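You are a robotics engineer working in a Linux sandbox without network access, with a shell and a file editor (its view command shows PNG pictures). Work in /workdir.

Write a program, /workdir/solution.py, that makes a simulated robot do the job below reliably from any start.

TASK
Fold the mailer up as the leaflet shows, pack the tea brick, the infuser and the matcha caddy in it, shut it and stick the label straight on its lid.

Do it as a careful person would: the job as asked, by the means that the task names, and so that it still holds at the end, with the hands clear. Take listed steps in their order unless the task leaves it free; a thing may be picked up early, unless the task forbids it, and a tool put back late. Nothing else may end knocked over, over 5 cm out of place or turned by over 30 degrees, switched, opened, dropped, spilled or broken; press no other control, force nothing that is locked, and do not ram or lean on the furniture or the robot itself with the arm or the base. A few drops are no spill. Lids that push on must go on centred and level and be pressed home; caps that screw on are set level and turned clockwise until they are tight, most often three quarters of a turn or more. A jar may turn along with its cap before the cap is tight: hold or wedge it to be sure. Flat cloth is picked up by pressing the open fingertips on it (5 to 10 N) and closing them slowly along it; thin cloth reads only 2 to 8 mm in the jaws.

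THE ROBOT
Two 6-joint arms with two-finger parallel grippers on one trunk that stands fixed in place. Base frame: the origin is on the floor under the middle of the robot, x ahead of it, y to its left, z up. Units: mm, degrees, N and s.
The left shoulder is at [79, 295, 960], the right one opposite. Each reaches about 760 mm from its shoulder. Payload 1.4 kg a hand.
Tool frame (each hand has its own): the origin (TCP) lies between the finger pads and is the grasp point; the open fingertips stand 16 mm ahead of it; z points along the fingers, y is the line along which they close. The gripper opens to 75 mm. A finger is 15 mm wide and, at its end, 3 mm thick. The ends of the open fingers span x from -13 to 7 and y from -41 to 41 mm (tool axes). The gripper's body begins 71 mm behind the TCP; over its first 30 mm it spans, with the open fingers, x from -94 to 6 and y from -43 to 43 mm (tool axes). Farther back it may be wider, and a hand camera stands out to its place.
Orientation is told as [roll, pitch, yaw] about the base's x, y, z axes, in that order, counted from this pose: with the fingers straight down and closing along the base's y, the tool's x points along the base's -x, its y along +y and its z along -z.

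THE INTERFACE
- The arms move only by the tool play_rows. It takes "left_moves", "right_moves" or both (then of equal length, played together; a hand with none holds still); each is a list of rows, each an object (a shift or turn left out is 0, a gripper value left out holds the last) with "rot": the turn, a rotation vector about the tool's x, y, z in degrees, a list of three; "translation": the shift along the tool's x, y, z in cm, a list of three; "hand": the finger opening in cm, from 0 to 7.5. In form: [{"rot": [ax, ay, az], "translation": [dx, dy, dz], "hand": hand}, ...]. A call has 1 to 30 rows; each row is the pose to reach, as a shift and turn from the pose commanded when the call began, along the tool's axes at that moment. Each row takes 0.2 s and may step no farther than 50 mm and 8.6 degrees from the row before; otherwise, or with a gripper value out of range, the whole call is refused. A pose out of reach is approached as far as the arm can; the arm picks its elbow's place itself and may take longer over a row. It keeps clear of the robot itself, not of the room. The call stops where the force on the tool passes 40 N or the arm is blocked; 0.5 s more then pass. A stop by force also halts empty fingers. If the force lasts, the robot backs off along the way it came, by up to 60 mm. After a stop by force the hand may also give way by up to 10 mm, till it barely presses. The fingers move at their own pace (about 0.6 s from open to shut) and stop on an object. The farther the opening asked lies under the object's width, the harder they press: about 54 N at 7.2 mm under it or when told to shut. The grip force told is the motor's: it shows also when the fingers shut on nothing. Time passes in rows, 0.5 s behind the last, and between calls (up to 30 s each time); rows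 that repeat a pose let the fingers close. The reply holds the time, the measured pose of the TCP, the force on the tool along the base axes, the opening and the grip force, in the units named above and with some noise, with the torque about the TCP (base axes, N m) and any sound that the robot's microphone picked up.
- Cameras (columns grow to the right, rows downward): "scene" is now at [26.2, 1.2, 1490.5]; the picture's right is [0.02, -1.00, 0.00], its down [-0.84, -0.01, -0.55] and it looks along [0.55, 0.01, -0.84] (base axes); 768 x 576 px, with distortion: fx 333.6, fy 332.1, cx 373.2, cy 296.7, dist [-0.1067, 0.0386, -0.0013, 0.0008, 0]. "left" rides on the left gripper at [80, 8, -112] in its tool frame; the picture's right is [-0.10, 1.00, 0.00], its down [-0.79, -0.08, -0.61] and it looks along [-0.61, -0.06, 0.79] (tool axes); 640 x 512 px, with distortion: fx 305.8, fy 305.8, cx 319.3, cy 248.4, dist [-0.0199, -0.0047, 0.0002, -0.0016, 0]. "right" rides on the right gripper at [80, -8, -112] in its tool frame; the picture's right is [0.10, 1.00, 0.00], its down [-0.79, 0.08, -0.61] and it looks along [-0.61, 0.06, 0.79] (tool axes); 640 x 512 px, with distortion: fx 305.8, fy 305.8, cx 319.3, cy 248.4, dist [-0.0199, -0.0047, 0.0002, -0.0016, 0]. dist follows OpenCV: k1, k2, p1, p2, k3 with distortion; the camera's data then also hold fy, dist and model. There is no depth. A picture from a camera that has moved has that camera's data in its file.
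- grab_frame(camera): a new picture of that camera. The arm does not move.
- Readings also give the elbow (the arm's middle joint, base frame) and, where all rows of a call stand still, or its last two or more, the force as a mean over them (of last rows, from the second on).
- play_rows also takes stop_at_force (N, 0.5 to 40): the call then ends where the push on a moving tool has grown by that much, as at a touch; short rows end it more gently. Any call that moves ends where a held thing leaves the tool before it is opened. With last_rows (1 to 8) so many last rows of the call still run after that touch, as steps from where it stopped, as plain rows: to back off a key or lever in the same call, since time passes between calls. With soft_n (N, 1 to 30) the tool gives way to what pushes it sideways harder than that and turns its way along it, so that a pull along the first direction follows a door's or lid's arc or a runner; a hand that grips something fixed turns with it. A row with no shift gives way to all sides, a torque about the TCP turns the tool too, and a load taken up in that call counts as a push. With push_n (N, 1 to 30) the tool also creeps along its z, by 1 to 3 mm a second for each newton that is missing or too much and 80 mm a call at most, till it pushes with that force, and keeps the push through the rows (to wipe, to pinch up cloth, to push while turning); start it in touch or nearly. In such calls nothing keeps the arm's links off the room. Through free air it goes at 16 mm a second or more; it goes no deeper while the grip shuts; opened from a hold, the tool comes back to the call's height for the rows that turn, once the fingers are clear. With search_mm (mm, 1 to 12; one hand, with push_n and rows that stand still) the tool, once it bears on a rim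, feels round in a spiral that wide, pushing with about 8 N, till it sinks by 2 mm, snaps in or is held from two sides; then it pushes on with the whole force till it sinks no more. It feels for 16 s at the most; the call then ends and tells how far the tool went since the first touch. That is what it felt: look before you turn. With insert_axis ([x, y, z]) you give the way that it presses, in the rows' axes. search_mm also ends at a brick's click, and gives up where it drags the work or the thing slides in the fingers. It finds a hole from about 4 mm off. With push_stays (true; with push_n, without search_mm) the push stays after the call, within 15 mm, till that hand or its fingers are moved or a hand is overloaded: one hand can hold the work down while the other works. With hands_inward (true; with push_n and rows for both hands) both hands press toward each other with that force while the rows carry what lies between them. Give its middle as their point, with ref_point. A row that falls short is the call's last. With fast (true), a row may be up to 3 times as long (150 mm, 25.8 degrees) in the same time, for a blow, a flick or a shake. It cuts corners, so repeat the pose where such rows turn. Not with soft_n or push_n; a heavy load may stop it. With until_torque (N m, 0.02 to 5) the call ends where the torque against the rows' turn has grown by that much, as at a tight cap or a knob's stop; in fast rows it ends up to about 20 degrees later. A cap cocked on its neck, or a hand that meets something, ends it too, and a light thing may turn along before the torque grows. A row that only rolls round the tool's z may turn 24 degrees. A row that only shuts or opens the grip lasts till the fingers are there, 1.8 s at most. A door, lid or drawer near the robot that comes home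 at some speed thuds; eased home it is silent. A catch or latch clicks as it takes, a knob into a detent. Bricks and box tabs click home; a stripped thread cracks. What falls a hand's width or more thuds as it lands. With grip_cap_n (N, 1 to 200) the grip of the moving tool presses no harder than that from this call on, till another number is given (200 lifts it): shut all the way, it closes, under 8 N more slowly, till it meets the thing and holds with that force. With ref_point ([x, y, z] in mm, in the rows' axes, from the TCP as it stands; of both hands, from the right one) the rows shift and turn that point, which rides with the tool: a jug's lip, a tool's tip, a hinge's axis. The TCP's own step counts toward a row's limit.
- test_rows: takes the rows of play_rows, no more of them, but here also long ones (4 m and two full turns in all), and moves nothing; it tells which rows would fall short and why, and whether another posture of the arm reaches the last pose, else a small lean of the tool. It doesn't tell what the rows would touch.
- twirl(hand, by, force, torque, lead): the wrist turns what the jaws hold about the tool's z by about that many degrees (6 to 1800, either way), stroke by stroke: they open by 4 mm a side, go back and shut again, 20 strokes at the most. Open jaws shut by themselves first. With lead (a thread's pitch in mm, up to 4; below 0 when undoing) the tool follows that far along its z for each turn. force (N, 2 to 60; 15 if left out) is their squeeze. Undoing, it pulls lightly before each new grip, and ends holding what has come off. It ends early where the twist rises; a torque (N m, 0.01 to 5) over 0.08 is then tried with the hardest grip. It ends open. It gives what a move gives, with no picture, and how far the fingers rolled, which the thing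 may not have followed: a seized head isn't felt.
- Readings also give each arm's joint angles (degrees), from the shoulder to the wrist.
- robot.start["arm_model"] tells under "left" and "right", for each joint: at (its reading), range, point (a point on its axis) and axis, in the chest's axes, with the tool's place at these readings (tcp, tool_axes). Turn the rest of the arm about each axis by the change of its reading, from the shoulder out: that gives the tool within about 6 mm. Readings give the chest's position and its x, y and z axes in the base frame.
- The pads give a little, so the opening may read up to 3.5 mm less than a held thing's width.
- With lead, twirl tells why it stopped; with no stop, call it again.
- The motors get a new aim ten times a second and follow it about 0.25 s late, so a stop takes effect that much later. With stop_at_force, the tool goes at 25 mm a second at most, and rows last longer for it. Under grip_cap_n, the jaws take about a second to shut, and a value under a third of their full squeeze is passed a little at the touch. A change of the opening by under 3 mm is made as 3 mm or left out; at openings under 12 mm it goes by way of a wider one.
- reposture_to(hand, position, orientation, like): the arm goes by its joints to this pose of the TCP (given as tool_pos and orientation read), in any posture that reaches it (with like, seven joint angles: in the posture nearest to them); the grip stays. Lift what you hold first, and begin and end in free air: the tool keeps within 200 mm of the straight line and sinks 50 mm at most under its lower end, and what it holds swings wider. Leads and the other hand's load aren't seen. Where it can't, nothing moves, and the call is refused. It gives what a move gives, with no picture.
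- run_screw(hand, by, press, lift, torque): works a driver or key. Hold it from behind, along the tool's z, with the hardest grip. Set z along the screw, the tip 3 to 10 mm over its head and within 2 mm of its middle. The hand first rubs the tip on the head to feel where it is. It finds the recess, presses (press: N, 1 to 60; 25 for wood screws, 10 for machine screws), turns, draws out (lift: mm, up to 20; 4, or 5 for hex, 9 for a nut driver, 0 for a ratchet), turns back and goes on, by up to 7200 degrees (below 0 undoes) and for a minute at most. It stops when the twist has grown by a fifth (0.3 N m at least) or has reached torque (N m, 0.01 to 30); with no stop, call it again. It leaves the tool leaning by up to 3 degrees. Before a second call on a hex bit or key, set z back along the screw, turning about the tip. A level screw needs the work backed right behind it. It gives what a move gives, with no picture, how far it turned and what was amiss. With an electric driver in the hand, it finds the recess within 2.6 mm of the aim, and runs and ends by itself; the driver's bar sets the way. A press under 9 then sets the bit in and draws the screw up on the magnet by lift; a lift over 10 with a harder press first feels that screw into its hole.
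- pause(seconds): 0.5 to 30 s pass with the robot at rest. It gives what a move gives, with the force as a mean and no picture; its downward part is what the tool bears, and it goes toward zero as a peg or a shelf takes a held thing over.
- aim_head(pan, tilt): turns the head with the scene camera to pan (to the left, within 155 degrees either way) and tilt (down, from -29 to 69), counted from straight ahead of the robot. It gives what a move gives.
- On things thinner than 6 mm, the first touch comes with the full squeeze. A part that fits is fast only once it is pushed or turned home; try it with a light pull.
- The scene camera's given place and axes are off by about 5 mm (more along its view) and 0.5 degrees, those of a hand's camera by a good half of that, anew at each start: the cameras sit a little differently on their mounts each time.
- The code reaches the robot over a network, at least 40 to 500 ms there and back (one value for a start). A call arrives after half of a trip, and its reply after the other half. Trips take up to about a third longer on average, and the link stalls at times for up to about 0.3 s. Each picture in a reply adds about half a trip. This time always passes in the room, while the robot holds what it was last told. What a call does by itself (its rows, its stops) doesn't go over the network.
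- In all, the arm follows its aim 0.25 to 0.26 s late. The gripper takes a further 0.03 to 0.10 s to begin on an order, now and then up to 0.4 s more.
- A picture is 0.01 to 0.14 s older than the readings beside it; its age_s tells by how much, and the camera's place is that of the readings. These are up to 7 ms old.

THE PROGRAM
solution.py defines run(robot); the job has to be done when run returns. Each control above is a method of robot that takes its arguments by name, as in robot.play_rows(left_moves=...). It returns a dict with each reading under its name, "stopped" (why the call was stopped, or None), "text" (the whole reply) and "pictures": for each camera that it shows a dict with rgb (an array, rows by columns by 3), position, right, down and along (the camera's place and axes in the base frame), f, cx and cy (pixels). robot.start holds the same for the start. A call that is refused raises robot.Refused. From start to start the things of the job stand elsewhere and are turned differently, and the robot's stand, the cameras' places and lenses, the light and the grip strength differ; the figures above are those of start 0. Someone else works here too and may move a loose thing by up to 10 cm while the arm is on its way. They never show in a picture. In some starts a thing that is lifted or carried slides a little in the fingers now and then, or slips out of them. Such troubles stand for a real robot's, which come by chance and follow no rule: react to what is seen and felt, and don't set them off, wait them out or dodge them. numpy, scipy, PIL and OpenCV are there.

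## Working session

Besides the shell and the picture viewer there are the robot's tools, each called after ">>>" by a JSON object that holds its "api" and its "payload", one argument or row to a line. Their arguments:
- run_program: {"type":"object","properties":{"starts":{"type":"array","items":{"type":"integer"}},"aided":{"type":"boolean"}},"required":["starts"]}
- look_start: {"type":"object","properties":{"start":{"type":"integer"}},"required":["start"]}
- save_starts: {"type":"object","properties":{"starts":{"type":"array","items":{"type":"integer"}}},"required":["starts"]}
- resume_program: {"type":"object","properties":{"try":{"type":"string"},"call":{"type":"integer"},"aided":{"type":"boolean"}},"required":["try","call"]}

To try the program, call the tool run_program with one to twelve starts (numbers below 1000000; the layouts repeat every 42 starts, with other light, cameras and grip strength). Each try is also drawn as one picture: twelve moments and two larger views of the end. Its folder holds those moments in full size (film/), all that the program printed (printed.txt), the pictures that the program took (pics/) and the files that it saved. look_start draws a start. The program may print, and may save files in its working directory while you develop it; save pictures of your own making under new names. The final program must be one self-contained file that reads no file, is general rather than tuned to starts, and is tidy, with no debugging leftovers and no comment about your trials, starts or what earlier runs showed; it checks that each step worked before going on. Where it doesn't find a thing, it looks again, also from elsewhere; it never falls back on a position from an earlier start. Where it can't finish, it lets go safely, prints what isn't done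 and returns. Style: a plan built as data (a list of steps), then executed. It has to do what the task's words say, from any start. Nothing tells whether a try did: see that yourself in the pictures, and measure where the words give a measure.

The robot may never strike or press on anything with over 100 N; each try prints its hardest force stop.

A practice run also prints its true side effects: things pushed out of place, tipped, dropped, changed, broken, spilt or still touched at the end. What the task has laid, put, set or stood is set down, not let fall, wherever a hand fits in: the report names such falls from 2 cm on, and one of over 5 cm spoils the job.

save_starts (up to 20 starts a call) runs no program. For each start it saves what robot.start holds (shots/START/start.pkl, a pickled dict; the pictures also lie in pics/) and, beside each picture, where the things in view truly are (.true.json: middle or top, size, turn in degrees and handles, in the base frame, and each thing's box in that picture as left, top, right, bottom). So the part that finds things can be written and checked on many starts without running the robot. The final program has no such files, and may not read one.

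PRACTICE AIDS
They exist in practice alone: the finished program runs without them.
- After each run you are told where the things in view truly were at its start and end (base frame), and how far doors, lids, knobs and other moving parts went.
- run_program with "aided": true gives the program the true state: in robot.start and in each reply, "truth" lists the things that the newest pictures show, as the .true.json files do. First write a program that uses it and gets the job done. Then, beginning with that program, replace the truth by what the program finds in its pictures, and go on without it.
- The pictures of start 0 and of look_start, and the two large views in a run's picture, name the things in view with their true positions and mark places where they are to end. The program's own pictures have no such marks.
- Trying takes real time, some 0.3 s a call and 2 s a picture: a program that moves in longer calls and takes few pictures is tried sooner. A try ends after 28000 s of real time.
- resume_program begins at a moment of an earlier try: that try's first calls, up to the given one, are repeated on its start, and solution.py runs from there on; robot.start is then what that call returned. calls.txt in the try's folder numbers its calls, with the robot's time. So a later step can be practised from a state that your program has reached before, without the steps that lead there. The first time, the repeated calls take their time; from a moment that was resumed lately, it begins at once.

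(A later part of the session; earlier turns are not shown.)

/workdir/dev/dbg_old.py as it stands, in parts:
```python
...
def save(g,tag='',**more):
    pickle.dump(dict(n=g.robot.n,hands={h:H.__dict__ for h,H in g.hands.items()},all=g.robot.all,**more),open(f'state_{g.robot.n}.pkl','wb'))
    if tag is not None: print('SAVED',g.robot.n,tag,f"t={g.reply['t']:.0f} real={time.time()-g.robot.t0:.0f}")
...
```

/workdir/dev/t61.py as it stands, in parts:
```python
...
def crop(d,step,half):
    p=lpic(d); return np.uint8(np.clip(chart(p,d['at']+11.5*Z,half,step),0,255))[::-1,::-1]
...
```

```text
truly, at the start (base frame, mm): mailer middle [367.0, 49.0, 741.0], turned -62.0 degrees; tea brick middle [468.0, 413.0, 755.0], turned 77.0 degrees; mailer inside top [371.0, 51.0, 743.0], turned -62.0 degrees; infuser middle [388.0, 434.0, 757.0], turned 73.0 degrees; matcha caddy middle [542.0, 381.0, 757.0], turned 73.0 degrees; label middle [388.0, -300.0, 815.0], turned -86.0 degrees; mailer front wall middle [294.0, 10.0, 741.0], turned to 0.0 degrees (shut 90.0, open 0.0); mailer left front ear middle [241.0, 111.0, 741.0], turned to -0.0 degrees (shut 90.0, open 0.0); mailer right front ear middle [348.0, -91.0, 741.0], turned to -0.0 degrees (shut 90.0, open 0.0); mailer left outer wall middle [310.0, 156.0, 741.0], turned to -0.0 degrees (shut 90.0, open 0.0); mailer right outer wall middle [424.0, -58.0, 741.0], turned to -0.0 degrees (shut 90.0, open 0.0); mailer left wall top middle [296.0, 183.0, 741.0], turned to 0.0 degrees (shut 90.0, open 0.0); mailer back wall middle [441.0, 88.0, 741.0], turned to -0.0 degrees (shut 90.0, open 0.0); mailer left inner wall middle [282.0, 210.0, 741.0], turned to 0.0 degrees (shut 90.0, open 0.0); mailer right wall top middle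 [438.0, -86.0, 741.0], turned to 0.0 degrees (shut 90.0, open 0.0); mailer left back ear middle [386.0, 188.0, 741.0], turned to 0.0 degrees (shut 90.0, open 0.0)
truly, at the end (base frame, mm): mailer middle [391.0, 20.0, 741.0], turned -90.0 degrees; label middle [392.0, -1.0, 796.0], turned -89.0 degrees; mailer left wall top middle [390.0, 110.0, 797.0], turned to 81.2 degrees (shut 90.0, open 0.0); mailer right wall top middle [391.0, -71.0, 797.0], turned to 81.0 degrees (shut 90.0, open 0.0); label feeder middle [428.0, -297.0, 777.0], turned -86.0 degrees; mailer left outer wall middle [390.0, 113.0, 769.0], turned to 89.6 degrees (shut 90.0, open 0.0); mailer right outer wall middle [391.0, -74.0, 769.0], turned to 89.6 degrees (shut 90.0, open 0.0); mailer left inner wall middle [390.0, 106.0, 771.0], turned to 98.0 degrees (shut 90.0, open 0.0); mailer right inner wall middle [391.0, -67.0, 771.0], turned to 98.2 degrees (shut 90.0, open 0.0); mailer lid middle [391.0, 20.0, 794.0], turned to 91.5 degrees (shut 90.0, open 0.0); mailer back wall middle [446.0, 20.0, 769.0], turned to 91.0 degrees (shut 90.0, open 0.0); mailer front wall middle [335.0, 19.0, 769.0], turned to 89.4 degrees (shut 90.0, open 0.0); order tray middle [462.0, 411.0, 744.0], turned 73.0 degrees; mailer leaflet middle [770.0, 97.0, 873.0], turned -95.0 degrees
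truly, parts that move: mailer front wall turns from 90 (shut) to 0 (open) degrees: 0 at the start, 0 to 137.9 on the way, 89.4 at the end; mailer left front ear turns from 90 (shut) to 0 (open) degrees: -0 at the start, -5.6 to 153.9 on the way, 89.5 at the end; mailer right front ear turns from 90 (shut) to 0 (open) degrees: -0 at the start, -5.6 to 154 on the way, 89.5 at the end; mailer left outer wall turns from 90 (shut) to 0 (open) degrees: -0 at the start, -0 to 89.9 on the way, 89.6 at the end; mailer right outer wall turns from 90 (shut) to 0 (open) degrees: -0 at the start, -0.1 to 90.3 on the way, 89.6 at the end; mailer left wall top turns from 90 (shut) to 0 (open) degrees: 0 at the start, 0 to 98.2 on the way, 81.2 at the end; mailer back wall turns from 90 (shut) to 0 (open) degrees: -0 at the start, -1 to 159.9 on the way, 91 at the end; mailer left inner wall turns from 90 (shut) to 0 (open) degrees: 0 at the start, 0 to 106.3 on the way, 98 at the end
The mailer is packed, shut and labelled.

start 223: the program ran to its end; ended at 846 s after 414 calls; force stops 1, the hardest at 40 N; side effects: none; picture: runs/124_start223/film.png
truly, at the start (base frame, mm): mailer middle [327.0, 62.0, 741.0], turned -103.0 degrees; tea brick middle [436.0, 382.0, 755.0], turned -100.0 degrees; mailer inside top [331.0, 61.0, 743.0], turned -103.0 degrees; infuser middle [518.0, 365.0, 757.0], turned -104.0 degrees; matcha caddy middle [361.0, 410.0, 757.0], turned -104.0 degrees; label middle [423.0, -315.0, 815.0], turned -72.0 degrees; mailer right outer wall middle [300.0, -56.0, 741.0], turned to -0.0 degrees (shut 90.0, open 0.0); mailer right front ear middle [222.0, -31.0, 741.0], turned to -0.0 degrees (shut 90.0, open 0.0); mailer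 right wall top middle [293.0, -86.0, 741.0], turned to 0.0 degrees (shut 90.0, open 0.0); mailer right inner wall middle [286.0, -116.0, 741.0], turned to 0.0 degrees (shut 90.0, open 0.0); mailer right back ear middle [381.0, -68.0, 741.0], turned to 0.0 degrees (shut 90.0, open 0.0); mailer front wall middle [246.0, 80.0, 741.0], turned to 0.0 degrees (shut 90.0, open 0.0); mailer left inner wall middle [368.0, 239.0, 741.0], turned to 0.0 degrees (shut 90.0, open 0.0); mailer back wall middle [408.0, 43.0, 741.0], turned to -0.0 degrees (shut 90.0, open 0.0); mailer left wall top middle [361.0, 210.0, 741.0], turned to 0.0 degrees (shut 90.0, open 0.0); mailer left front ear middle [273.0, 192.0, 741.0], turned to -0.0 degrees (shut 90.0, open 0.0)
truly, at the end (base frame, mm): mailer middle [404.0, 8.0, 741.0], turned -88.0 degrees; label middle [400.0, -17.0, 796.0], turned -88.0 degrees; mailer left wall top middle [401.0, 98.0, 797.0], turned to 83.1 degrees (shut 90.0, open 0.0); mailer right wall top middle [407.0, -82.0, 797.0], turned to 81.2 degrees (shut 90.0, open 0.0); mailer left outer wall middle [401.0, 101.0, 769.0], turned to 89.5 degrees (shut 90.0, open 0.0); label feeder middle [461.0, -302.0, 777.0], turned -72.0 degrees; mailer left inner wall middle [401.0, 94.0, 770.0], turned to 96.1 degrees (shut 90.0, open 0.0); mailer right outer wall middle [408.0, -85.0, 769.0], turned to 89.6 degrees (shut 90.0, open 0.0); mailer right inner wall middle [407.0, -78.0, 771.0], turned to 97.9 degrees (shut 90.0, open 0.0); mailer lid middle [405.0, 8.0, 794.0], turned to 91.5 degrees (shut 90.0, open 0.0); order tray middle [442.0, 384.0, 744.0], turned -104.0 degrees; mailer front wall middle [348.0, 6.0, 769.0], turned to 89.4 degrees (shut 90.0,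 open 0.0); mailer back wall middle [459.0, 10.0, 769.0], turned to 91.0 degrees (shut 90.0, open 0.0); mailer leaflet middle [787.0, 69.0, 873.0], turned -87.0 degrees
truly, parts that move: mailer right outer wall turns from 90 (shut) to 0 (open) degrees: -0 at the start, -0.1 to 90.2 on the way, 89.6 at the end; mailer right front ear turns from 90 (shut) to 0 (open) degrees: -0 at the start, -8.6 to 154.5 on the way, 89.5 at the end; mailer right wall top turns from 90 (shut) to 0 (open) degrees: 0 at the start, -0.1 to 98.6 on the way, 81.2 at the end; mailer right inner wall turns from 90 (shut) to 0 (open) degrees: 0 at the start, 0 to 110.1 on the way, 97.9 at the end; mailer right back ear turns from 90 (shut) to 0 (open) degrees: 0 at the start, -73 to 157.3 on the way, 89.5 at the end; mailer front wall turns from 90 (shut) to 0 (open) degrees: 0 at the start, 0 to 139.1 on the way, 89.4 at the end; mailer left inner wall turns from 90 (shut) to 0 (open) degrees: 0 at the start, 0 to 109.8 on the way, 96.1 at the end; mailer back wall turns from 90 (shut) to 0 (open) degrees: -0 at the start, -0.9 to 160.8 on the way, 91 at the end
Trouble trying to fold the front wall up: stopped in row 2 (right hand): the force on the tool passed its limit at 40 N (the readings are from after the stop); the commanded pose is now the measured one
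Trouble trying to pack the infuser: the infuser does not go down to the floor
The mailer is packed, shut and labelled.

start 224: the program ran to its end; ended at 723 s after 348 calls; force stops 0; side effects: none; picture: runs/124_start224/film.png
truly, at the start (base frame, mm): mailer middle [350.0, -131.0, 741.0], turned -89.0 degrees; tea brick middle [367.0, 269.0, 755.0], turned -49.0 degrees; mailer inside top [354.0, -131.0, 743.0], turned -89.0 degrees; infuser middle [431.0, 322.0, 757.0], turned -53.0 degrees; matcha caddy middle [298.0, 228.0, 757.0], turned -53.0 degrees; label middle [356.0, -416.0, 815.0], turned -95.0 degrees; mailer right outer wall middle [351.0, -252.0, 741.0], turned to -0.0 degrees (shut 90.0, open 0.0); mailer right wall top middle [351.0, -283.0, 741.0], turned to 0.0 degrees (shut 90.0, open 0.0); mailer left inner wall middle [348.0, 51.0, 741.0], turned to 0.0 degrees (shut 90.0, open 0.0); mailer right front ear middle [269.0, -246.0, 741.0], turned to -0.0 degrees (shut 90.0, open 0.0); mailer front wall middle [267.0, -132.0, 741.0], turned to 0.0 degrees (shut 90.0, open 0.0); mailer right back ear middle [432.0, -245.0, 741.0], turned to 0.0 degrees (shut 90.0, open 0.0); mailer back wall middle [433.0, -130.0, 741.0], turned to -0.0 degrees (shut 90.0, open 0.0); mailer right inner wall middle [351.0, -313.0, 741.0], turned to 0.0 degrees (shut 90.0, open 0.0); mailer left wall top middle [348.0, 21.0, 741.0], turned to 0.0 degrees (shut 90.0, open 0.0); order tray middle [369.0, 275.0, 744.0], turned -53.0 degrees
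truly, at the end (base frame, mm): mailer middle [403.0, 22.0, 741.0], turned -90.0 degrees; label middle [406.0, -1.0, 796.0], turned -90.0 degrees; mailer left wall top middle [404.0, 113.0, 797.0], turned to 80.9 degrees (shut 90.0, open 0.0); mailer right wall top middle [403.0, -68.0, 797.0], turned to 81.0 degrees (shut 90.0, open 0.0); order tray middle [369.0, 275.0, 744.0], turned -53.0 degrees; mailer left outer wall middle [404.0, 116.0, 769.0], turned to 89.6 degrees (shut 90.0, open 0.0); mailer right outer wall middle [403.0, -71.0, 769.0], turned to 89.6 degrees (shut 90.0, open 0.0); mailer left inner wall middle [404.0, 109.0, 771.0], turned to 98.2 degrees (shut 90.0, open 0.0); mailer right inner wall middle [403.0, -64.0, 771.0], turned to 98.2 degrees (shut 90.0, open 0.0); mailer lid middle [404.0, 22.0, 794.0], turned to 91.5 degrees (shut 90.0, open 0.0); mailer back wall middle [458.0, 22.0, 769.0], turned to 91.0 degrees (shut 90.0, open 0.0); mailer front wall middle [347.0, 23.0, 769.0], turned to 89.4 degrees (shut 90.0, open 0.0); label feeder middle [396.0, -419.0, 777.0], turned -95.0 degrees; mailer leaflet middle [774.0, -130.0, 873.0], turned -90.0 degrees
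truly, parts that move: mailer right outer wall turns from 90 (shut) to 0 (open) degrees: -0 at the start, -0.1 to 90.1 on the way, 89.6 at the end; mailer right wall top turns from 90 (shut) to 0 (open) degrees: 0 at the start, 0 to 98.3 on the way, 81 at the end; mailer left inner wall turns from 90 (shut) to 0 (open) degrees: 0 at the start, 0 to 113.8 on the way, 98.2 at the end; mailer right front ear turns from 90 (shut) to 0 (open) degrees: -0 at the start, -8 to 154.4 on the way, 89.5 at the end; mailer front wall turns from 90 (shut) to 0 (open) degrees: 0 at the start, 0 to 138.8 on the way, 89.4 at the end; mailer right back ear turns from 90 (shut) to 0 (open) degrees: 0 at the start, -73.7 to 158.3 on the way, 89.5 at the end; mailer back wall turns from 90 (shut) to 0 (open) degrees: -0 at the start, -0.7 to 161.1 on the way, 91 at the end; mailer right inner wall turns from 90 (shut) to 0 (open) degrees: 0 at the start, 0 to 103.5 on the way, 98.2 at the end
The mailer is packed, shut and labelled.

start 225: the program ran to its end; ended at 788 s after 364 calls; force stops 0; side effects: none; picture: runs/124_start225/film.png
truly, at the start (base frame, mm): mailer middle [384.0, 51.0, 741.0], turned -93.0 degrees; tea brick middle [495.0, 401.0, 755.0], turned -124.0 degrees; mailer inside top [388.0, 51.0, 743.0], turned -93.0 degrees; infuser middle [563.0, 353.0, 757.0], turned -128.0 degrees; matcha caddy middle [437.0, 457.0, 757.0], turned -128.0 degrees; label middle [409.0, -243.0, 815.0], turned -110.0 degrees; mailer right front ear middle [297.0, -59.0, 741.0], turned to -0.0 degrees (shut 90.0, open 0.0); mailer front wall middle [302.0, 55.0, 741.0], turned to 0.0 degrees (shut 90.0, open 0.0); mailer right outer wall middle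 [378.0, -70.0, 741.0], turned to -0.0 degrees (shut 90.0, open 0.0); mailer right wall top middle [377.0, -100.0, 741.0], turned to 0.0 degrees (shut 90.0, open 0.0); mailer right inner wall middle [375.0, -131.0, 741.0], turned to 0.0 degrees (shut 90.0, open 0.0); mailer right back ear middle [460.0, -67.0, 741.0], turned to 0.0 degrees (shut 90.0, open 0.0); mailer left front ear middle [308.0, 169.0, 741.0], turned to -0.0 degrees (shut 90.0, open 0.0); mailer back wall middle [467.0, 47.0, 741.0], turned to -0.0 degrees (shut 90.0, open 0.0); mailer left outer wall middle [390.0, 172.0, 741.0], turned to -0.0 degrees (shut 90.0, open 0.0); label feeder middle [446.0, -257.0, 777.0], turned -110.0 degrees
truly, at the end (base frame, mm): mailer middle [395.0, 31.0, 741.0], turned -89.0 degrees; label middle [395.0, 10.0, 796.0], turned -89.0 degrees; label feeder middle [446.0, -257.0, 777.0], turned -110.0 degrees; mailer left wall top middle [393.0, 121.0, 797.0], turned to 81.0 degrees (shut 90.0, open 0.0); mailer right wall top middle [397.0, -60.0, 797.0], turned to 83.9 degrees (shut 90.0, open 0.0); mailer left outer wall middle [393.0, 124.0, 769.0], turned to 89.6 degrees (shut 90.0, open 0.0); mailer right outer wall middle [397.0, -63.0, 769.0], turned to 89.5 degrees (shut 90.0, open 0.0); mailer left inner wall middle [393.0, 117.0, 771.0], turned to 98.2 degrees (shut 90.0, open 0.0); mailer right inner wall middle [397.0, -56.0, 770.0], turned to 95.3 degrees (shut 90.0, open 0.0); mailer lid middle [396.0, 31.0, 794.0], turned to 91.5 degrees (shut 90.0, open 0.0); mailer back wall middle [450.0, 32.0, 769.0], turned to 91.0 degrees (shut 90.0, open 0.0); order tray middle [501.0, 401.0, 744.0], turned -128.0 degrees; mailer front wall middle [339.0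, 29.0, 769.0], turned to 89.5 degrees (shut 90.0, open 0.0)
truly, parts that move: mailer right front ear turns from 90 (shut) to 0 (open) degrees: -0 at the start, -8.8 to 154.4 on the way, 89.5 at the end; mailer front wall turns from 90 (shut) to 0 (open) degrees: 0 at the start, 0 to 139.9 on the way, 89.5 at the end; mailer right outer wall turns from 90 (shut) to 0 (open) degrees: -0 at the start, -0.1 to 90.2 on the way, 89.5 at the end; mailer right wall top turns from 90 (shut) to 0 (open) degrees: 0 at the start, 0 to 98.4 on the way, 83.9 at the end; mailer right inner wall turns from 90 (shut) to 0 (open) degrees: 0 at the start, 0 to 111.3 on the way, 95.3 at the end; mailer right back ear turns from 90 (shut) to 0 (open) degrees: 0 at the start, -72.4 to 157.1 on the way, 89.5 at the end; mailer left front ear turns from 90 (shut) to 0 (open) degrees: -0 at the start, -8.8 to 154.5 on the way, 89.5 at the end; mailer back wall turns from 90 (shut) to 0 (open) degrees: -0 at the start, -0.7 to 160.5 on the way, 91 at the end
The mailer is packed, shut and labelled.

start 226: the program ran to its end; ended at 722 s after 357 calls; force stops 0; side effects: none; picture: runs/124_start226/film.png
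truly, at the start (base frame, mm): mailer middle [342.0, 9.0, 741.0], turned -108.0 degrees; tea brick middle [396.0, 303.0, 755.0], turned -76.0 degrees; mailer inside top [346.0, 8.0, 743.0], turned -108.0 degrees; infuser middle [477.0, 321.0, 757.0], turned -80.0 degrees; matcha caddy middle [315.0, 299.0, 757.0], turned -80.0 degrees; label middle [403.0, -376.0, 815.0], turned -63.0 degrees; mailer right front ear middle [229.0, -74.0, 741.0], turned to -0.0 degrees (shut 90.0, open 0.0); mailer right outer wall middle [304.0, -106.0, 741.0], turned to -0.0 degrees (shut 90.0, open 0.0); mailer right wall top middle [294.0, -135.0, 741.0], turned to 0.0 degrees (shut 90.0, open 0.0); mailer right inner wall middle [285.0, -164.0, 741.0], turned to 0.0 degrees (shut 90.0, open 0.0); mailer front wall middle [264.0, 35.0, 741.0], turned to 0.0 degrees (shut 90.0, open 0.0); mailer right back ear middle [384.0, -125.0, 741.0], turned to 0.0 degrees (shut 90.0, open 0.0); mailer back wall middle [421.0, -17.0, 741.0], turned to -0.0 degrees (shut 90.0, open 0.0); order tray middle [400.0, 308.0, 744.0], turned -80.0 degrees; mailer left front ear middle [300.0, 143.0, 741.0], turned to -0.0 degrees (shut 90.0, open 0.0); mailer left inner wall middle [399.0, 182.0, 741.0], turned to 0.0 degrees (shut 90.0, open 0.0)
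truly, at the end (base frame, mm): mailer middle [394.0, 26.0, 741.0], turned -89.0 degrees; label middle [394.0, 2.0, 796.0], turned -91.0 degrees; mailer left wall top middle [393.0, 116.0, 797.0], turned to 80.5 degrees (shut 90.0, open 0.0); mailer right wall top middle [395.0, -65.0, 797.0], turned to 81.9 degrees (shut 90.0, open 0.0); mailer left outer wall middle [393.0, 119.0, 769.0], turned to 89.6 degrees (shut 90.0, open 0.0); order tray middle [400.0, 308.0, 744.0], turned -80.0 degrees; mailer right outer wall middle [395.0, -68.0, 769.0], turned to 89.5 degrees (shut 90.0, open 0.0); mailer left inner wall middle [393.0, 112.0, 771.0], turned to 98.6 degrees (shut 90.0, open 0.0); mailer right inner wall middle [395.0, -61.0, 770.0], turned to 97.2 degrees (shut 90.0, open 0.0); label feeder middle [438.0, -358.0, 777.0], turned -63.0 degrees; mailer lid middle [394.0, 26.0, 794.0], turned to 91.5 degrees (shut 90.0, open 0.0); mailer back wall middle [449.0, 26.0, 769.0], turned to 91.0 degrees (shut 90.0, open 0.0); mailer front wall middle [338.0, 25.0, 769.0], turned to 89.4 degrees (shut 90.0, open 0.0); mailer leaflet middle [789.0, 9.0, 873.0], turned -96.0 degrees
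truly, parts that move: mailer right front ear turns from 90 (shut) to 0 (open) degrees: -0 at the start, -3.3 to 153.7 on the way, 89.5 at the end; mailer right outer wall turns from 90 (shut) to 0 (open) degrees: -0 at the start, -0.1 to 90.2 on the way, 89.5 at the end; mailer right wall top turns from 90 (shut) to 0 (open) degrees: 0 at the start, 0 to 98.3 on the way, 81.9 at the end; mailer right inner wall turns from 90 (shut) to 0 (open) degrees: 0 at the start, 0 to 113.5 on the way, 97.2 at the end; mailer front wall turns from 90 (shut) to 0 (open) degrees: 0 at the start, 0 to 136.7 on the way, 89.4 at the end; mailer right back ear turns from 90 (shut) to 0 (open) degrees: 0 at the start, -71 to 158 on the way, 89.5 at the end; mailer back wall turns from 90 (shut) to 0 (open) degrees: -0 at the start, -0.7 to 160.3 on the way, 91 at the end; mailer left front ear turns from 90 (shut) to 0 (open) degrees: -0 at the start, -3.4 to 154.2 on the way, 89.5 at the end
The mailer is packed, shut and labelled.

start 227: the program ran to its end; ended at 770 s after 367 calls; force stops 0; side effects: none; picture: runs/124_start227/film.png
truly, at the start (base frame, mm): mailer middle [326.0, -70.0, 741.0], turned -83.0 degrees; tea brick middle [425.0, 303.0, 755.0], turned -94.0 degrees; mailer inside top [330.0, -70.0, 743.0], turned -83.0 degrees; infuser middle [508.0, 295.0, 757.0], turned -98.0 degrees; matcha caddy middle [347.0, 324.0, 757.0], turned -98.0 degrees; label middle [407.0, -410.0, 815.0], turned -82.0 degrees; mailer front wall middle [244.0, -80.0, 741.0], turned to 0.0 degrees (shut 90.0, open 0.0); mailer right front ear middle [258.0, -193.0, 741.0], turned to -0.0 degrees (shut 90.0, open 0.0); mailer left front ear middle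 [231.0, 34.0, 741.0], turned to -0.0 degrees (shut 90.0, open 0.0); mailer right outer wall middle [340.0, -190.0, 741.0], turned to -0.0 degrees (shut 90.0, open 0.0); mailer left outer wall middle [312.0, 50.0, 741.0], turned to -0.0 degrees (shut 90.0, open 0.0); mailer back wall middle [409.0, -60.0, 741.0], turned to -0.0 degrees (shut 90.0, open 0.0); mailer right wall top middle [344.0, -221.0, 741.0], turned to 0.0 degrees (shut 90.0, open 0.0); mailer left wall top middle [308.0, 81.0, 741.0], turned to 0.0 degrees (shut 90.0, open 0.0); mailer right back ear middle [420.0, -174.0, 741.0], turned to 0.0 degrees (shut 90.0, open 0.0); mailer right inner wall middle [347.0, -251.0, 741.0], turned to 0.0 degrees (shut 90.0, open 0.0)
truly, at the end (base frame, mm): mailer middle [385.0, 6.0, 741.0], turned -88.0 degrees; label middle [385.0, -19.0, 796.0], turned -88.0 degrees; mailer left wall top middle [382.0, 96.0, 797.0], turned to 80.9 degrees (shut 90.0, open 0.0); mailer right wall top middle [389.0, -84.0, 797.0], turned to 79.6 degrees (shut 90.0, open 0.0); mailer left outer wall middle [382.0, 99.0, 769.0], turned to 89.6 degrees (shut 90.0, open 0.0); mailer right outer wall middle [389.0, -88.0, 769.0], turned to 89.6 degrees (shut 90.0, open 0.0); mailer left inner wall middle [382.0, 92.0, 771.0], turned to 98.3 degrees (shut 90.0, open 0.0); mailer right inner wall middle [389.0, -81.0, 771.0], turned to 99.5 degrees (shut 90.0, open 0.0); order tray middle [431.0, 306.0, 744.0], turned -98.0 degrees; mailer lid middle [386.0, 6.0, 794.0], turned to 91.5 degrees (shut 90.0, open 0.0); label feeder middle [447.0, -405.0, 777.0], turned -82.0 degrees; mailer back wall middle [440.0, 8.0, 769.0], turned to 91.0 degrees (shut 90.0, open 0.0); mailer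 front wall middle [329.0, 3.0, 769.0], turned to 89.4 degrees (shut 90.0, open 0.0); mailer leaflet middle [752.0, -57.0, 873.0], turned -94.0 degrees
truly, parts that move: mailer front wall turns from 90 (shut) to 0 (open) degrees: 0 at the start, 0 to 137.1 on the way, 89.4 at the end; mailer right front ear turns from 90 (shut) to 0 (open) degrees: -0 at the start, -4.2 to 155.1 on the way, 89.5 at the end; mailer left front ear turns from 90 (shut) to 0 (open) degrees: -0 at the start, -4.2 to 153.3 on the way, 89.5 at the end; mailer right outer wall turns from 90 (shut) to 0 (open) degrees: -0 at the start, -0.1 to 90.4 on the way, 89.6 at the end; mailer left outer wall turns from 90 (shut) to 0 (open) degrees: -0 at the start, -0 to 89.9 on the way, 89.6 at the end; mailer back wall turns from 90 (shut) to 0 (open) degrees: -0 at the start, -0.6 to 160.3 on the way, 91 at the end; mailer right wall top turns from 90 (shut) to 0 (open) degrees: 0 at the start, 0 to 98.3 on the way, 79.6 at the end; mailer left wall top turns from 90 (shut) to 0 (open) degrees: 0 at the start, 0 to 98.4 on the way, 80.9 at the end
The mailer is packed, shut and labelled.

start 228: the program ran to its end; ended at 806 s after 359 calls; force stops 0; side effects: none; picture: runs/124_start228/film.png
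truly, at the start (base frame, mm): mailer middle [313.0, 32.0, 741.0], turned -82.0 degrees; tea brick middle [408.0, 429.0, 755.0], turned 157.0 degrees; mailer inside top [316.0, 32.0, 743.0], turned -82.0 degrees; infuser middle [374.0, 353.0, 757.0], turned 153.0 degrees; matcha caddy middle [452.0, 497.0, 757.0], turned 153.0 degrees; label middle [359.0, -304.0, 815.0], turned -88.0 degrees; mailer front wall middle [231.0, 20.0, 741.0], turned to 0.0 degrees (shut 90.0, open 0.0); mailer right front ear middle [247.0, -93.0, 741.0], turned to -0.0 degrees (shut 90.0, open 0.0); mailer right outer wall middle [329.0, -88.0, 741.0], turned to -0.0 degrees (shut 90.0, open 0.0); mailer right wall top middle [333.0, -119.0, 741.0], turned to 0.0 degrees (shut 90.0, open 0.0); mailer right inner wall middle [338.0, -149.0, 741.0], turned to 0.0 degrees (shut 90.0, open 0.0); mailer right back ear middle [409.0, -70.0, 741.0], turned to 0.0 degrees (shut 90.0, open 0.0); mailer back wall middle [395.0, 43.0, 741.0], turned to -0.0 degrees (shut 90.0, open 0.0); mailer left front ear middle [216.0, 134.0, 741.0], turned to -0.0 degrees (shut 90.0, open 0.0); mailer left outer wall middle [296.0, 152.0, 741.0], turned to -0.0 degrees (shut 90.0, open 0.0); mailer left inner wall middle [287.0, 212.0, 741.0], turned to 0.0 degrees (shut 90.0, open 0.0)
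truly, at the end (base frame, mm): mailer middle [388.0, 23.0, 741.0], turned -89.0 degrees; label middle [389.0, 2.0, 796.0], turned -89.0 degrees; mailer left wall top middle [387.0, 113.0, 797.0], turned to 81.7 degrees (shut 90.0, open 0.0); mailer right wall top middle [390.0, -67.0, 797.0], turned to 80.6 degrees (shut 90.0, open 0.0); label feeder middle [399.0, -303.0, 777.0], turned -88.0 degrees; mailer left outer wall middle [387.0, 116.0, 769.0], turned to 89.5 degrees (shut 90.0, open 0.0); mailer left inner wall middle [387.0, 109.0, 770.0], turned to 97.5 degrees (shut 90.0, open 0.0); mailer right outer wall middle [390.0, -71.0, 769.0], turned to 89.6 degrees (shut 90.0, open 0.0); mailer right inner wall middle [390.0, -63.0, 771.0], turned to 98.6 degrees (shut 90.0, open 0.0); mailer lid middle [389.0, 23.0, 794.0], turned to 91.5 degrees (shut 90.0, open 0.0); mailer back wall middle [443.0, 24.0, 769.0], turned to 91.0 degrees (shut 90.0, open 0.0); mailer tuck flap middle [336.0, 22.0, 768.0], turned to 88.0 degrees (shut 90.0, open 0.0); mailer front wall middle [333.0, 22.0, 769.0], turned to 89.4 degrees (shut 90.0, open 0.0); order tray middle [409.0, 423.0, 744.0], turned 153.0 degrees; mailer leaflet middle [719.0, 70.0, 873.0], turned -94.0 degrees
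truly, parts that move: mailer front wall turns from 90 (shut) to 0 (open) degrees: 0 at the start, 0 to 139.9 on the way, 89.4 at the end; mailer right front ear turns from 90 (shut) to 0 (open) degrees: -0 at the start, -10 to 153.3 on the way, 89.5 at the end; mailer right outer wall turns from 90 (shut) to 0 (open) degrees: -0 at the start, -0.1 to 90.1 on the way, 89.6 at the end; mailer right wall top turns from 90 (shut) to 0 (open) degrees: 0 at the start, 0 to 98.3 on the way, 80.6 at the end; mailer right inner wall turns from 90 (shut) to 0 (open) degrees: 0 at the start, 0 to 110.4 on the way, 98.6 at the end; mailer right back ear turns from 90 (shut) to 0 (open) degrees: 0 at the start, -67.4 to 157.1 on the way, 89.5 at the end; mailer back wall turns from 90 (shut) to 0 (open) degrees: -0 at the start, -0.7 to 159.2 on the way, 91 at the end; mailer left front ear turns from 90 (shut) to 0 (open) degrees: -0 at the start, -10 to 155.1 on the way, 89.5 at the end
The mailer is packed, shut and labelled.

start 229: the program ran to its end; ended at 797 s after 354 calls; force stops 0; side effects: none; picture: runs/124_start229/film.png
truly, at the start (base frame, mm): mailer middle [311.0, -13.0, 741.0], turned -94.0 degrees; tea brick middle [368.0, 274.0, 755.0], turned -89.0 degrees; mailer inside top [315.0, -13.0, 743.0], turned -94.0 degrees; infuser middle [451.0, 273.0, 757.0], turned -93.0 degrees; matcha caddy middle [289.0, 287.0, 757.0], turned -93.0 degrees; label middle [376.0, -376.0, 815.0], turned -117.0 degrees; mailer left inner wall middle [324.0, 169.0, 741.0], turned to 0.0 degrees (shut 90.0, open 0.0); order tray middle [373.0, 277.0, 744.0], turned -93.0 degrees; mailer left wall top middle [321.0, 138.0, 741.0], turned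 to 0.0 degrees (shut 90.0, open 0.0); mailer left outer wall middle [319.0, 108.0, 741.0], turned to -0.0 degrees (shut 90.0, open 0.0); mailer left front ear middle [238.0, 106.0, 741.0], turned to -0.0 degrees (shut 90.0, open 0.0); mailer left back ear middle [400.0, 95.0, 741.0], turned to 0.0 degrees (shut 90.0, open 0.0); mailer right front ear middle [222.0, -122.0, 741.0], turned to -0.0 degrees (shut 90.0, open 0.0); mailer right outer wall middle [303.0, -134.0, 741.0], turned to -0.0 degrees (shut 90.0, open 0.0); mailer front wall middle [229.0, -8.0, 741.0], turned to 0.0 degrees (shut 90.0, open 0.0); mailer right wall top middle [301.0, -165.0, 741.0], turned to 0.0 degrees (shut 90.0, open 0.0)
truly, at the end (base frame, mm): mailer middle [388.0, 30.0, 741.0], turned -90.0 degrees; label middle [386.0, 11.0, 796.0], turned -90.0 degrees; mailer left wall top middle [387.0, 120.0, 797.0], turned to 81.1 degrees (shut 90.0, open 0.0); order tray middle [373.0, 277.0, 744.0], turned -93.0 degrees; mailer right wall top middle [388.0, -60.0, 797.0], turned to 81.0 degrees (shut 90.0, open 0.0); mailer left outer wall middle [387.0, 124.0, 769.0], turned to 89.6 degrees (shut 90.0, open 0.0); mailer right outer wall middle [388.0, -64.0, 769.0], turned to 89.6 degrees (shut 90.0, open 0.0); mailer left inner wall middle [387.0, 116.0, 771.0], turned to 98.0 degrees (shut 90.0, open 0.0); mailer right inner wall middle [388.0, -56.0, 771.0], turned to 98.1 degrees (shut 90.0, open 0.0); mailer lid middle [388.0, 30.0, 794.0], turned to 91.5 degrees (shut 90.0, open 0.0); mailer back wall middle [443.0, 30.0, 769.0], turned to 91.0 degrees (shut 90.0, open 0.0); label feeder middle [412.0, -394.0, 777.0], turned -117.0 degrees; mailer front wall middle [332.0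, 30.0, 769.0], turned to 89.4 degrees (shut 90.0, open 0.0); mailer leaflet middle [733.0, -86.0, 873.0], turned -83.0 degrees
truly, parts that move: mailer left inner wall turns from 90 (shut) to 0 (open) degrees: 0 at the start, 0 to 107.1 on the way, 98 at the end; mailer left wall top turns from 90 (shut) to 0 (open) degrees: 0 at the start, 0 to 98.5 on the way, 81.1 at the end; mailer left outer wall turns from 90 (shut) to 0 (open) degrees: -0 at the start, -0 to 90 on the way, 89.6 at the end; mailer left front ear turns from 90 (shut) to 0 (open) degrees: -0 at the start, -0.2 to 154.2 on the way, 89.5 at the end; mailer left back ear turns from 90 (shut) to 0 (open) degrees: 0 at the start, -68.9 to 162.5 on the way, 89.5 at the end; mailer right front ear turns from 90 (shut) to 0 (open) degrees: -0 at the start, -0 to 153.8 on the way, 89.5 at the end; mailer right outer wall turns from 90 (shut) to 0 (open) degrees: -0 at the start, -0.1 to 90.1 on the way, 89.6 at the end; mailer front wall turns from 90 (shut) to 0 (open) degrees: 0 at the start, 0 to 120.9 on the way, 89.4 at the end
The mailer is packed, shut and labelled.
```

```bash
cd /workdir; cmp solution.py runs/124_start223/solution.py && echo same; ls runs/124_start223/film; grep -nE "open\(|truth|pickle|imwrite|\.save\(" solution.py; cat > /tmp/m.py <<'E'
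import glob
from PIL import Image,ImageDraw
S=[215]+list(range(220,230)); W,H=210,170; K=8
out=Image.new('RGB',(W*K,H*len(S)))
for i,s in enumerate(S):
    fs=sorted(glob.glob(f'/workdir/runs/124_start{s}/pics/*_scene.png'),key=lambda f:int(f.split('/')[-1].split('_')[0]))
    print(s,len(fs),[f.split('/')[-1][:3] for f in fs[-12:]])
    for j,f in enumerate(fs[-11:-4]+fs[-1:]):
        im=Image.open(f).convert('RGB').crop((290,230,458,366)).resize((W,H),Image.LANCZOS); ImageDraw.Draw(im).text((2,2),f'{s} {f.split("/")[-1][:3]}',fill=(255,0,0)); out.paste(im,(j*W,i*H))
out.save('/tmp/m.png')
E
python /tmp/m.py
```

```text
same
00_0s.png
01_55s.png
02_149s.png
03_259s.png
04_361s.png
05_475s.png
06_562s.png
07_604s.png
08_645s.png
09_715s.png
10_800s.png
11_846s.png
215 48 ['272', '287', '292', '306', '311', '320', '329', '342', '349', '361', '381', '384']
220 50 ['279', '294', '299', '313', '318', '327', '336', '349', '356', '368', '388', '391']
221 48 ['282', '297', '302', '316', '321', '330', '339', '352', '359', '371', '391', '394']
222 46 ['270', '285', '290', '304', '309', '318', '327', '340', '347', '359', '379', '382']
223 58 ['337', '352', '357', '370', '375', '384', '393', '406', '413', '425', '445', '448']
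224 46 ['269', '284', '289', '303', '308', '317', '326', '339', '346', '358', '378', '381']
225 49 ['288', '303', '308', '322', '327', '336', '345', '358', '365', '377', '397', '400']
226 50 ['276', '291', '296', '310', '315', '324', '333', '346', '353', '365', '385', '388']
227 49 ['289', '304', '309', '323', '328', '337', '346', '359', '366', '378', '398', '401']
228 48 ['279', '294', '299', '313', '318', '327', '336', '349', '356', '368', '388', '391']
229 48 ['274', '289', '294', '308', '313', '322', '331', '344', '351', '363', '383', '386']
```

View /tmp/m.png

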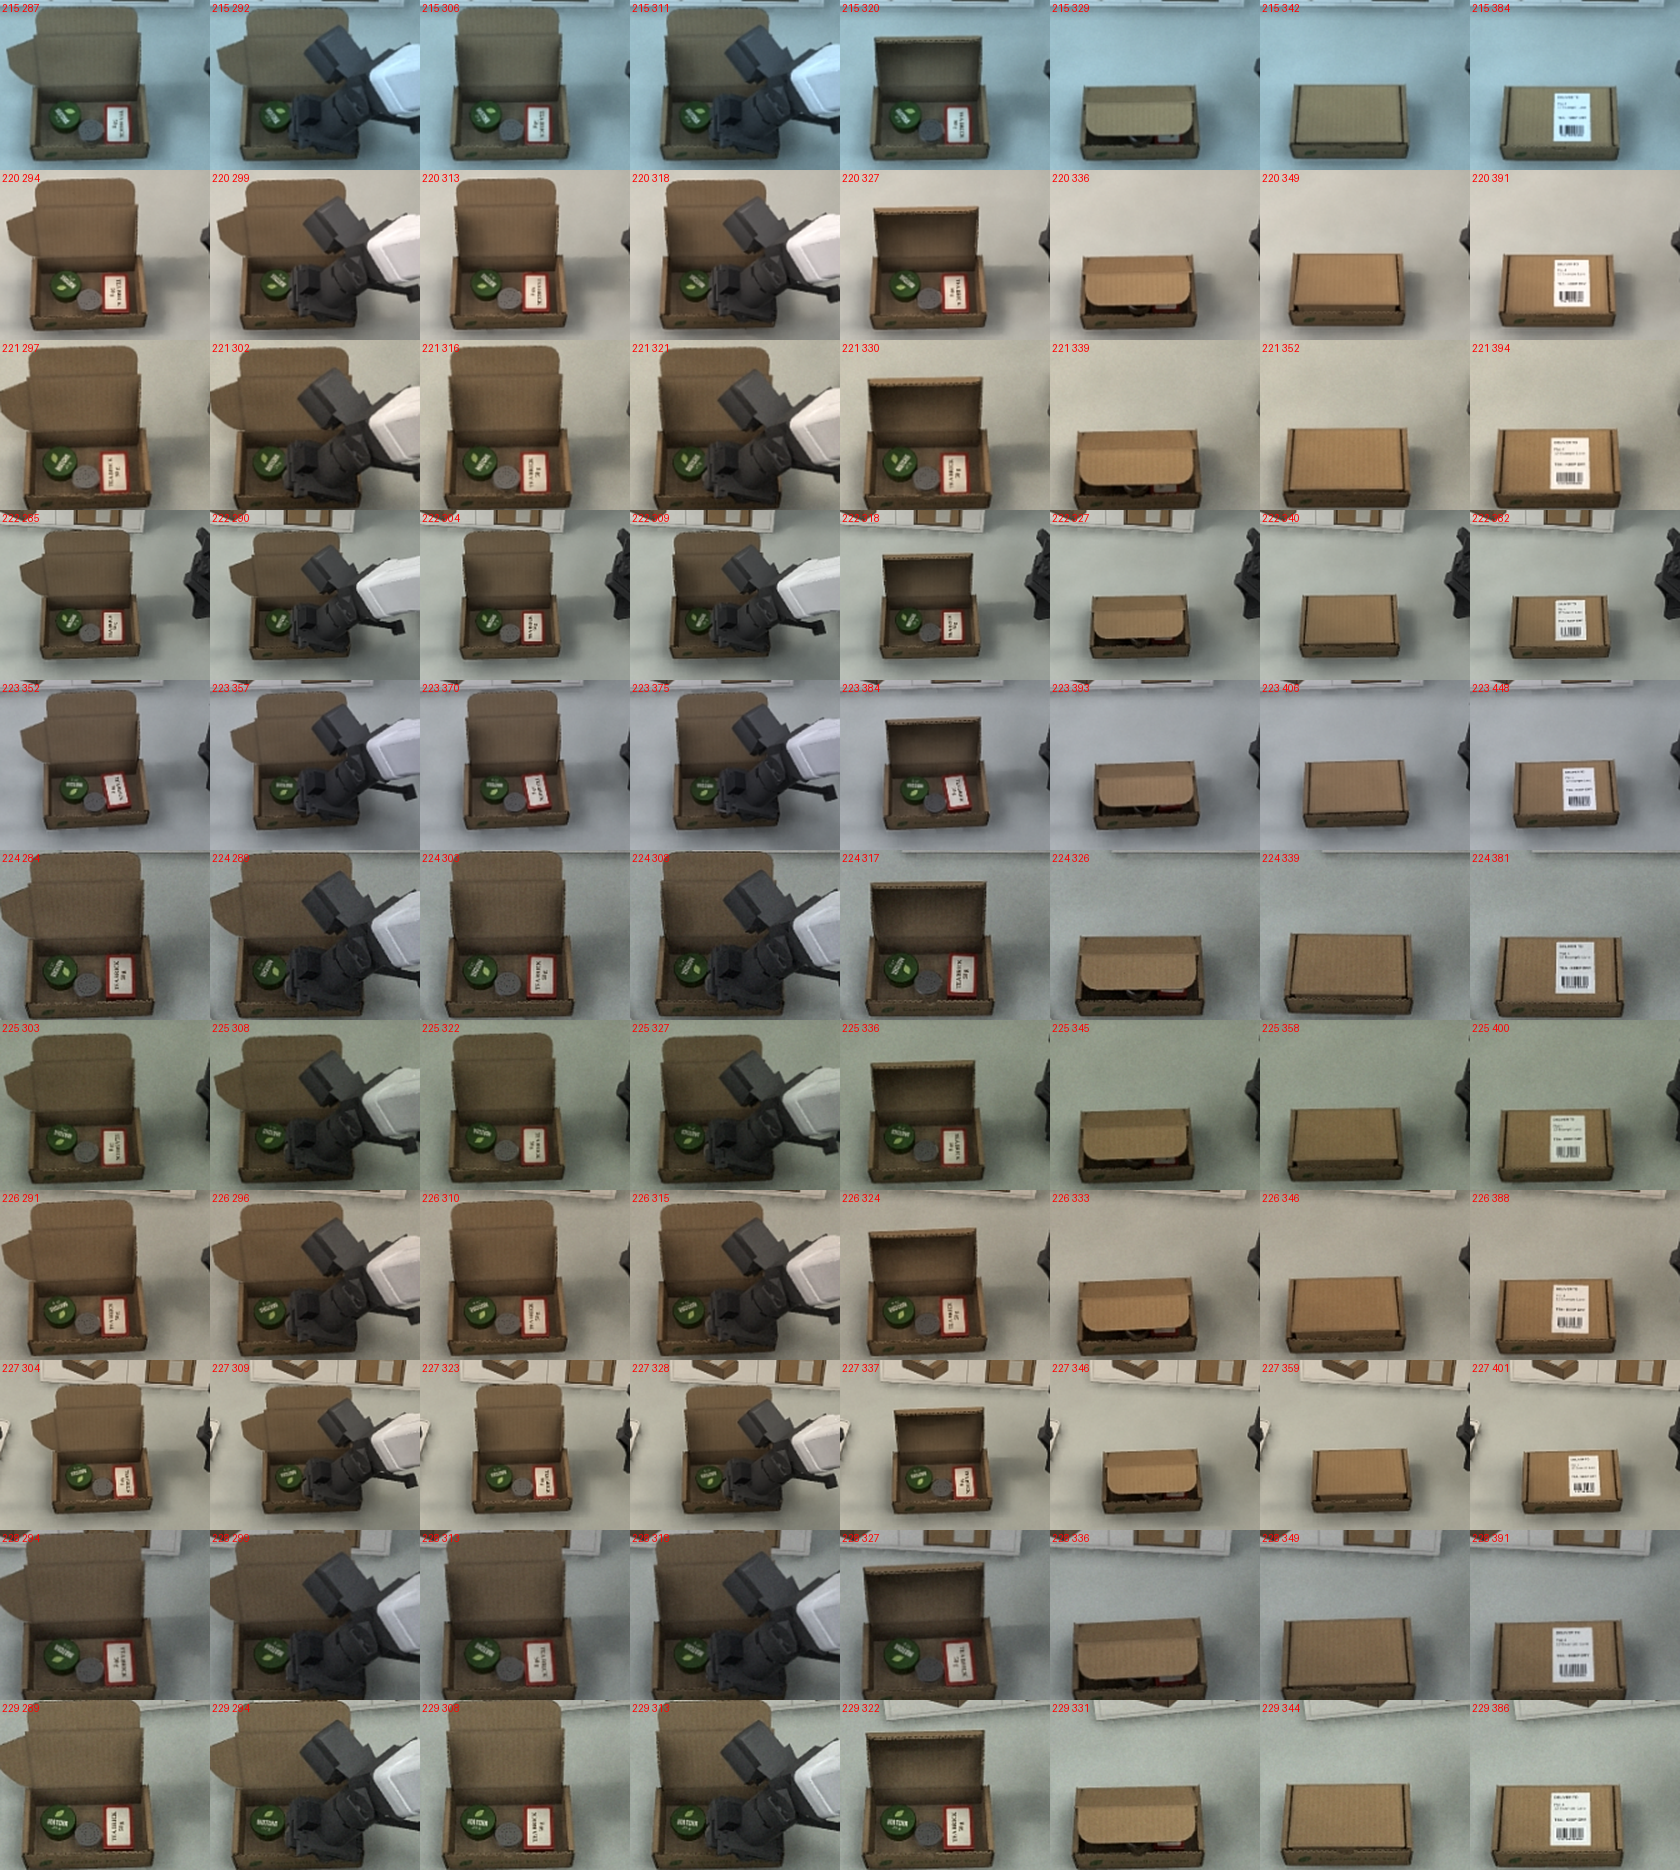

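View /workdir/runs/124_start223/film.png

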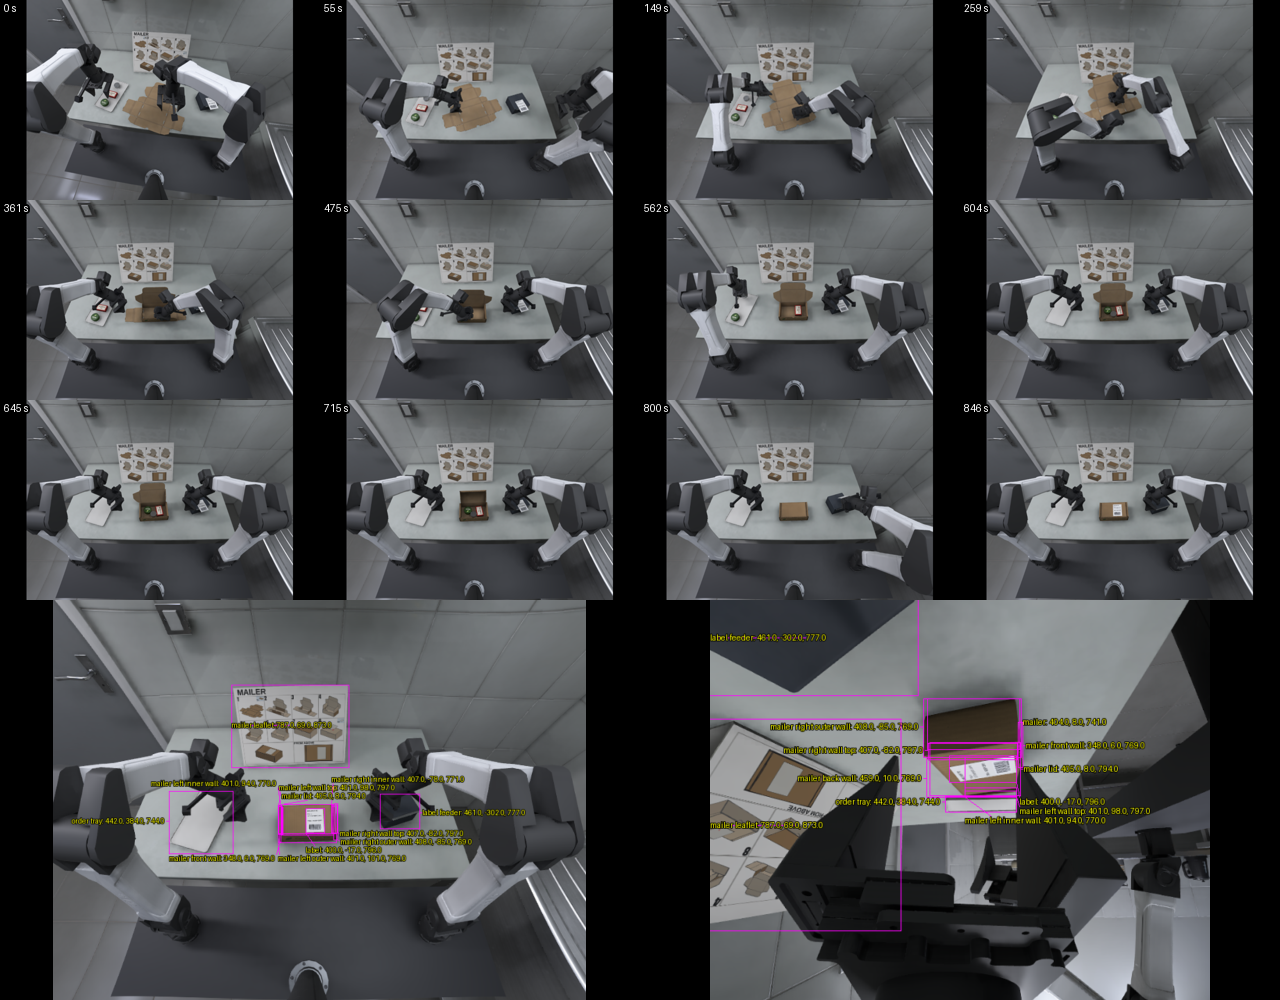

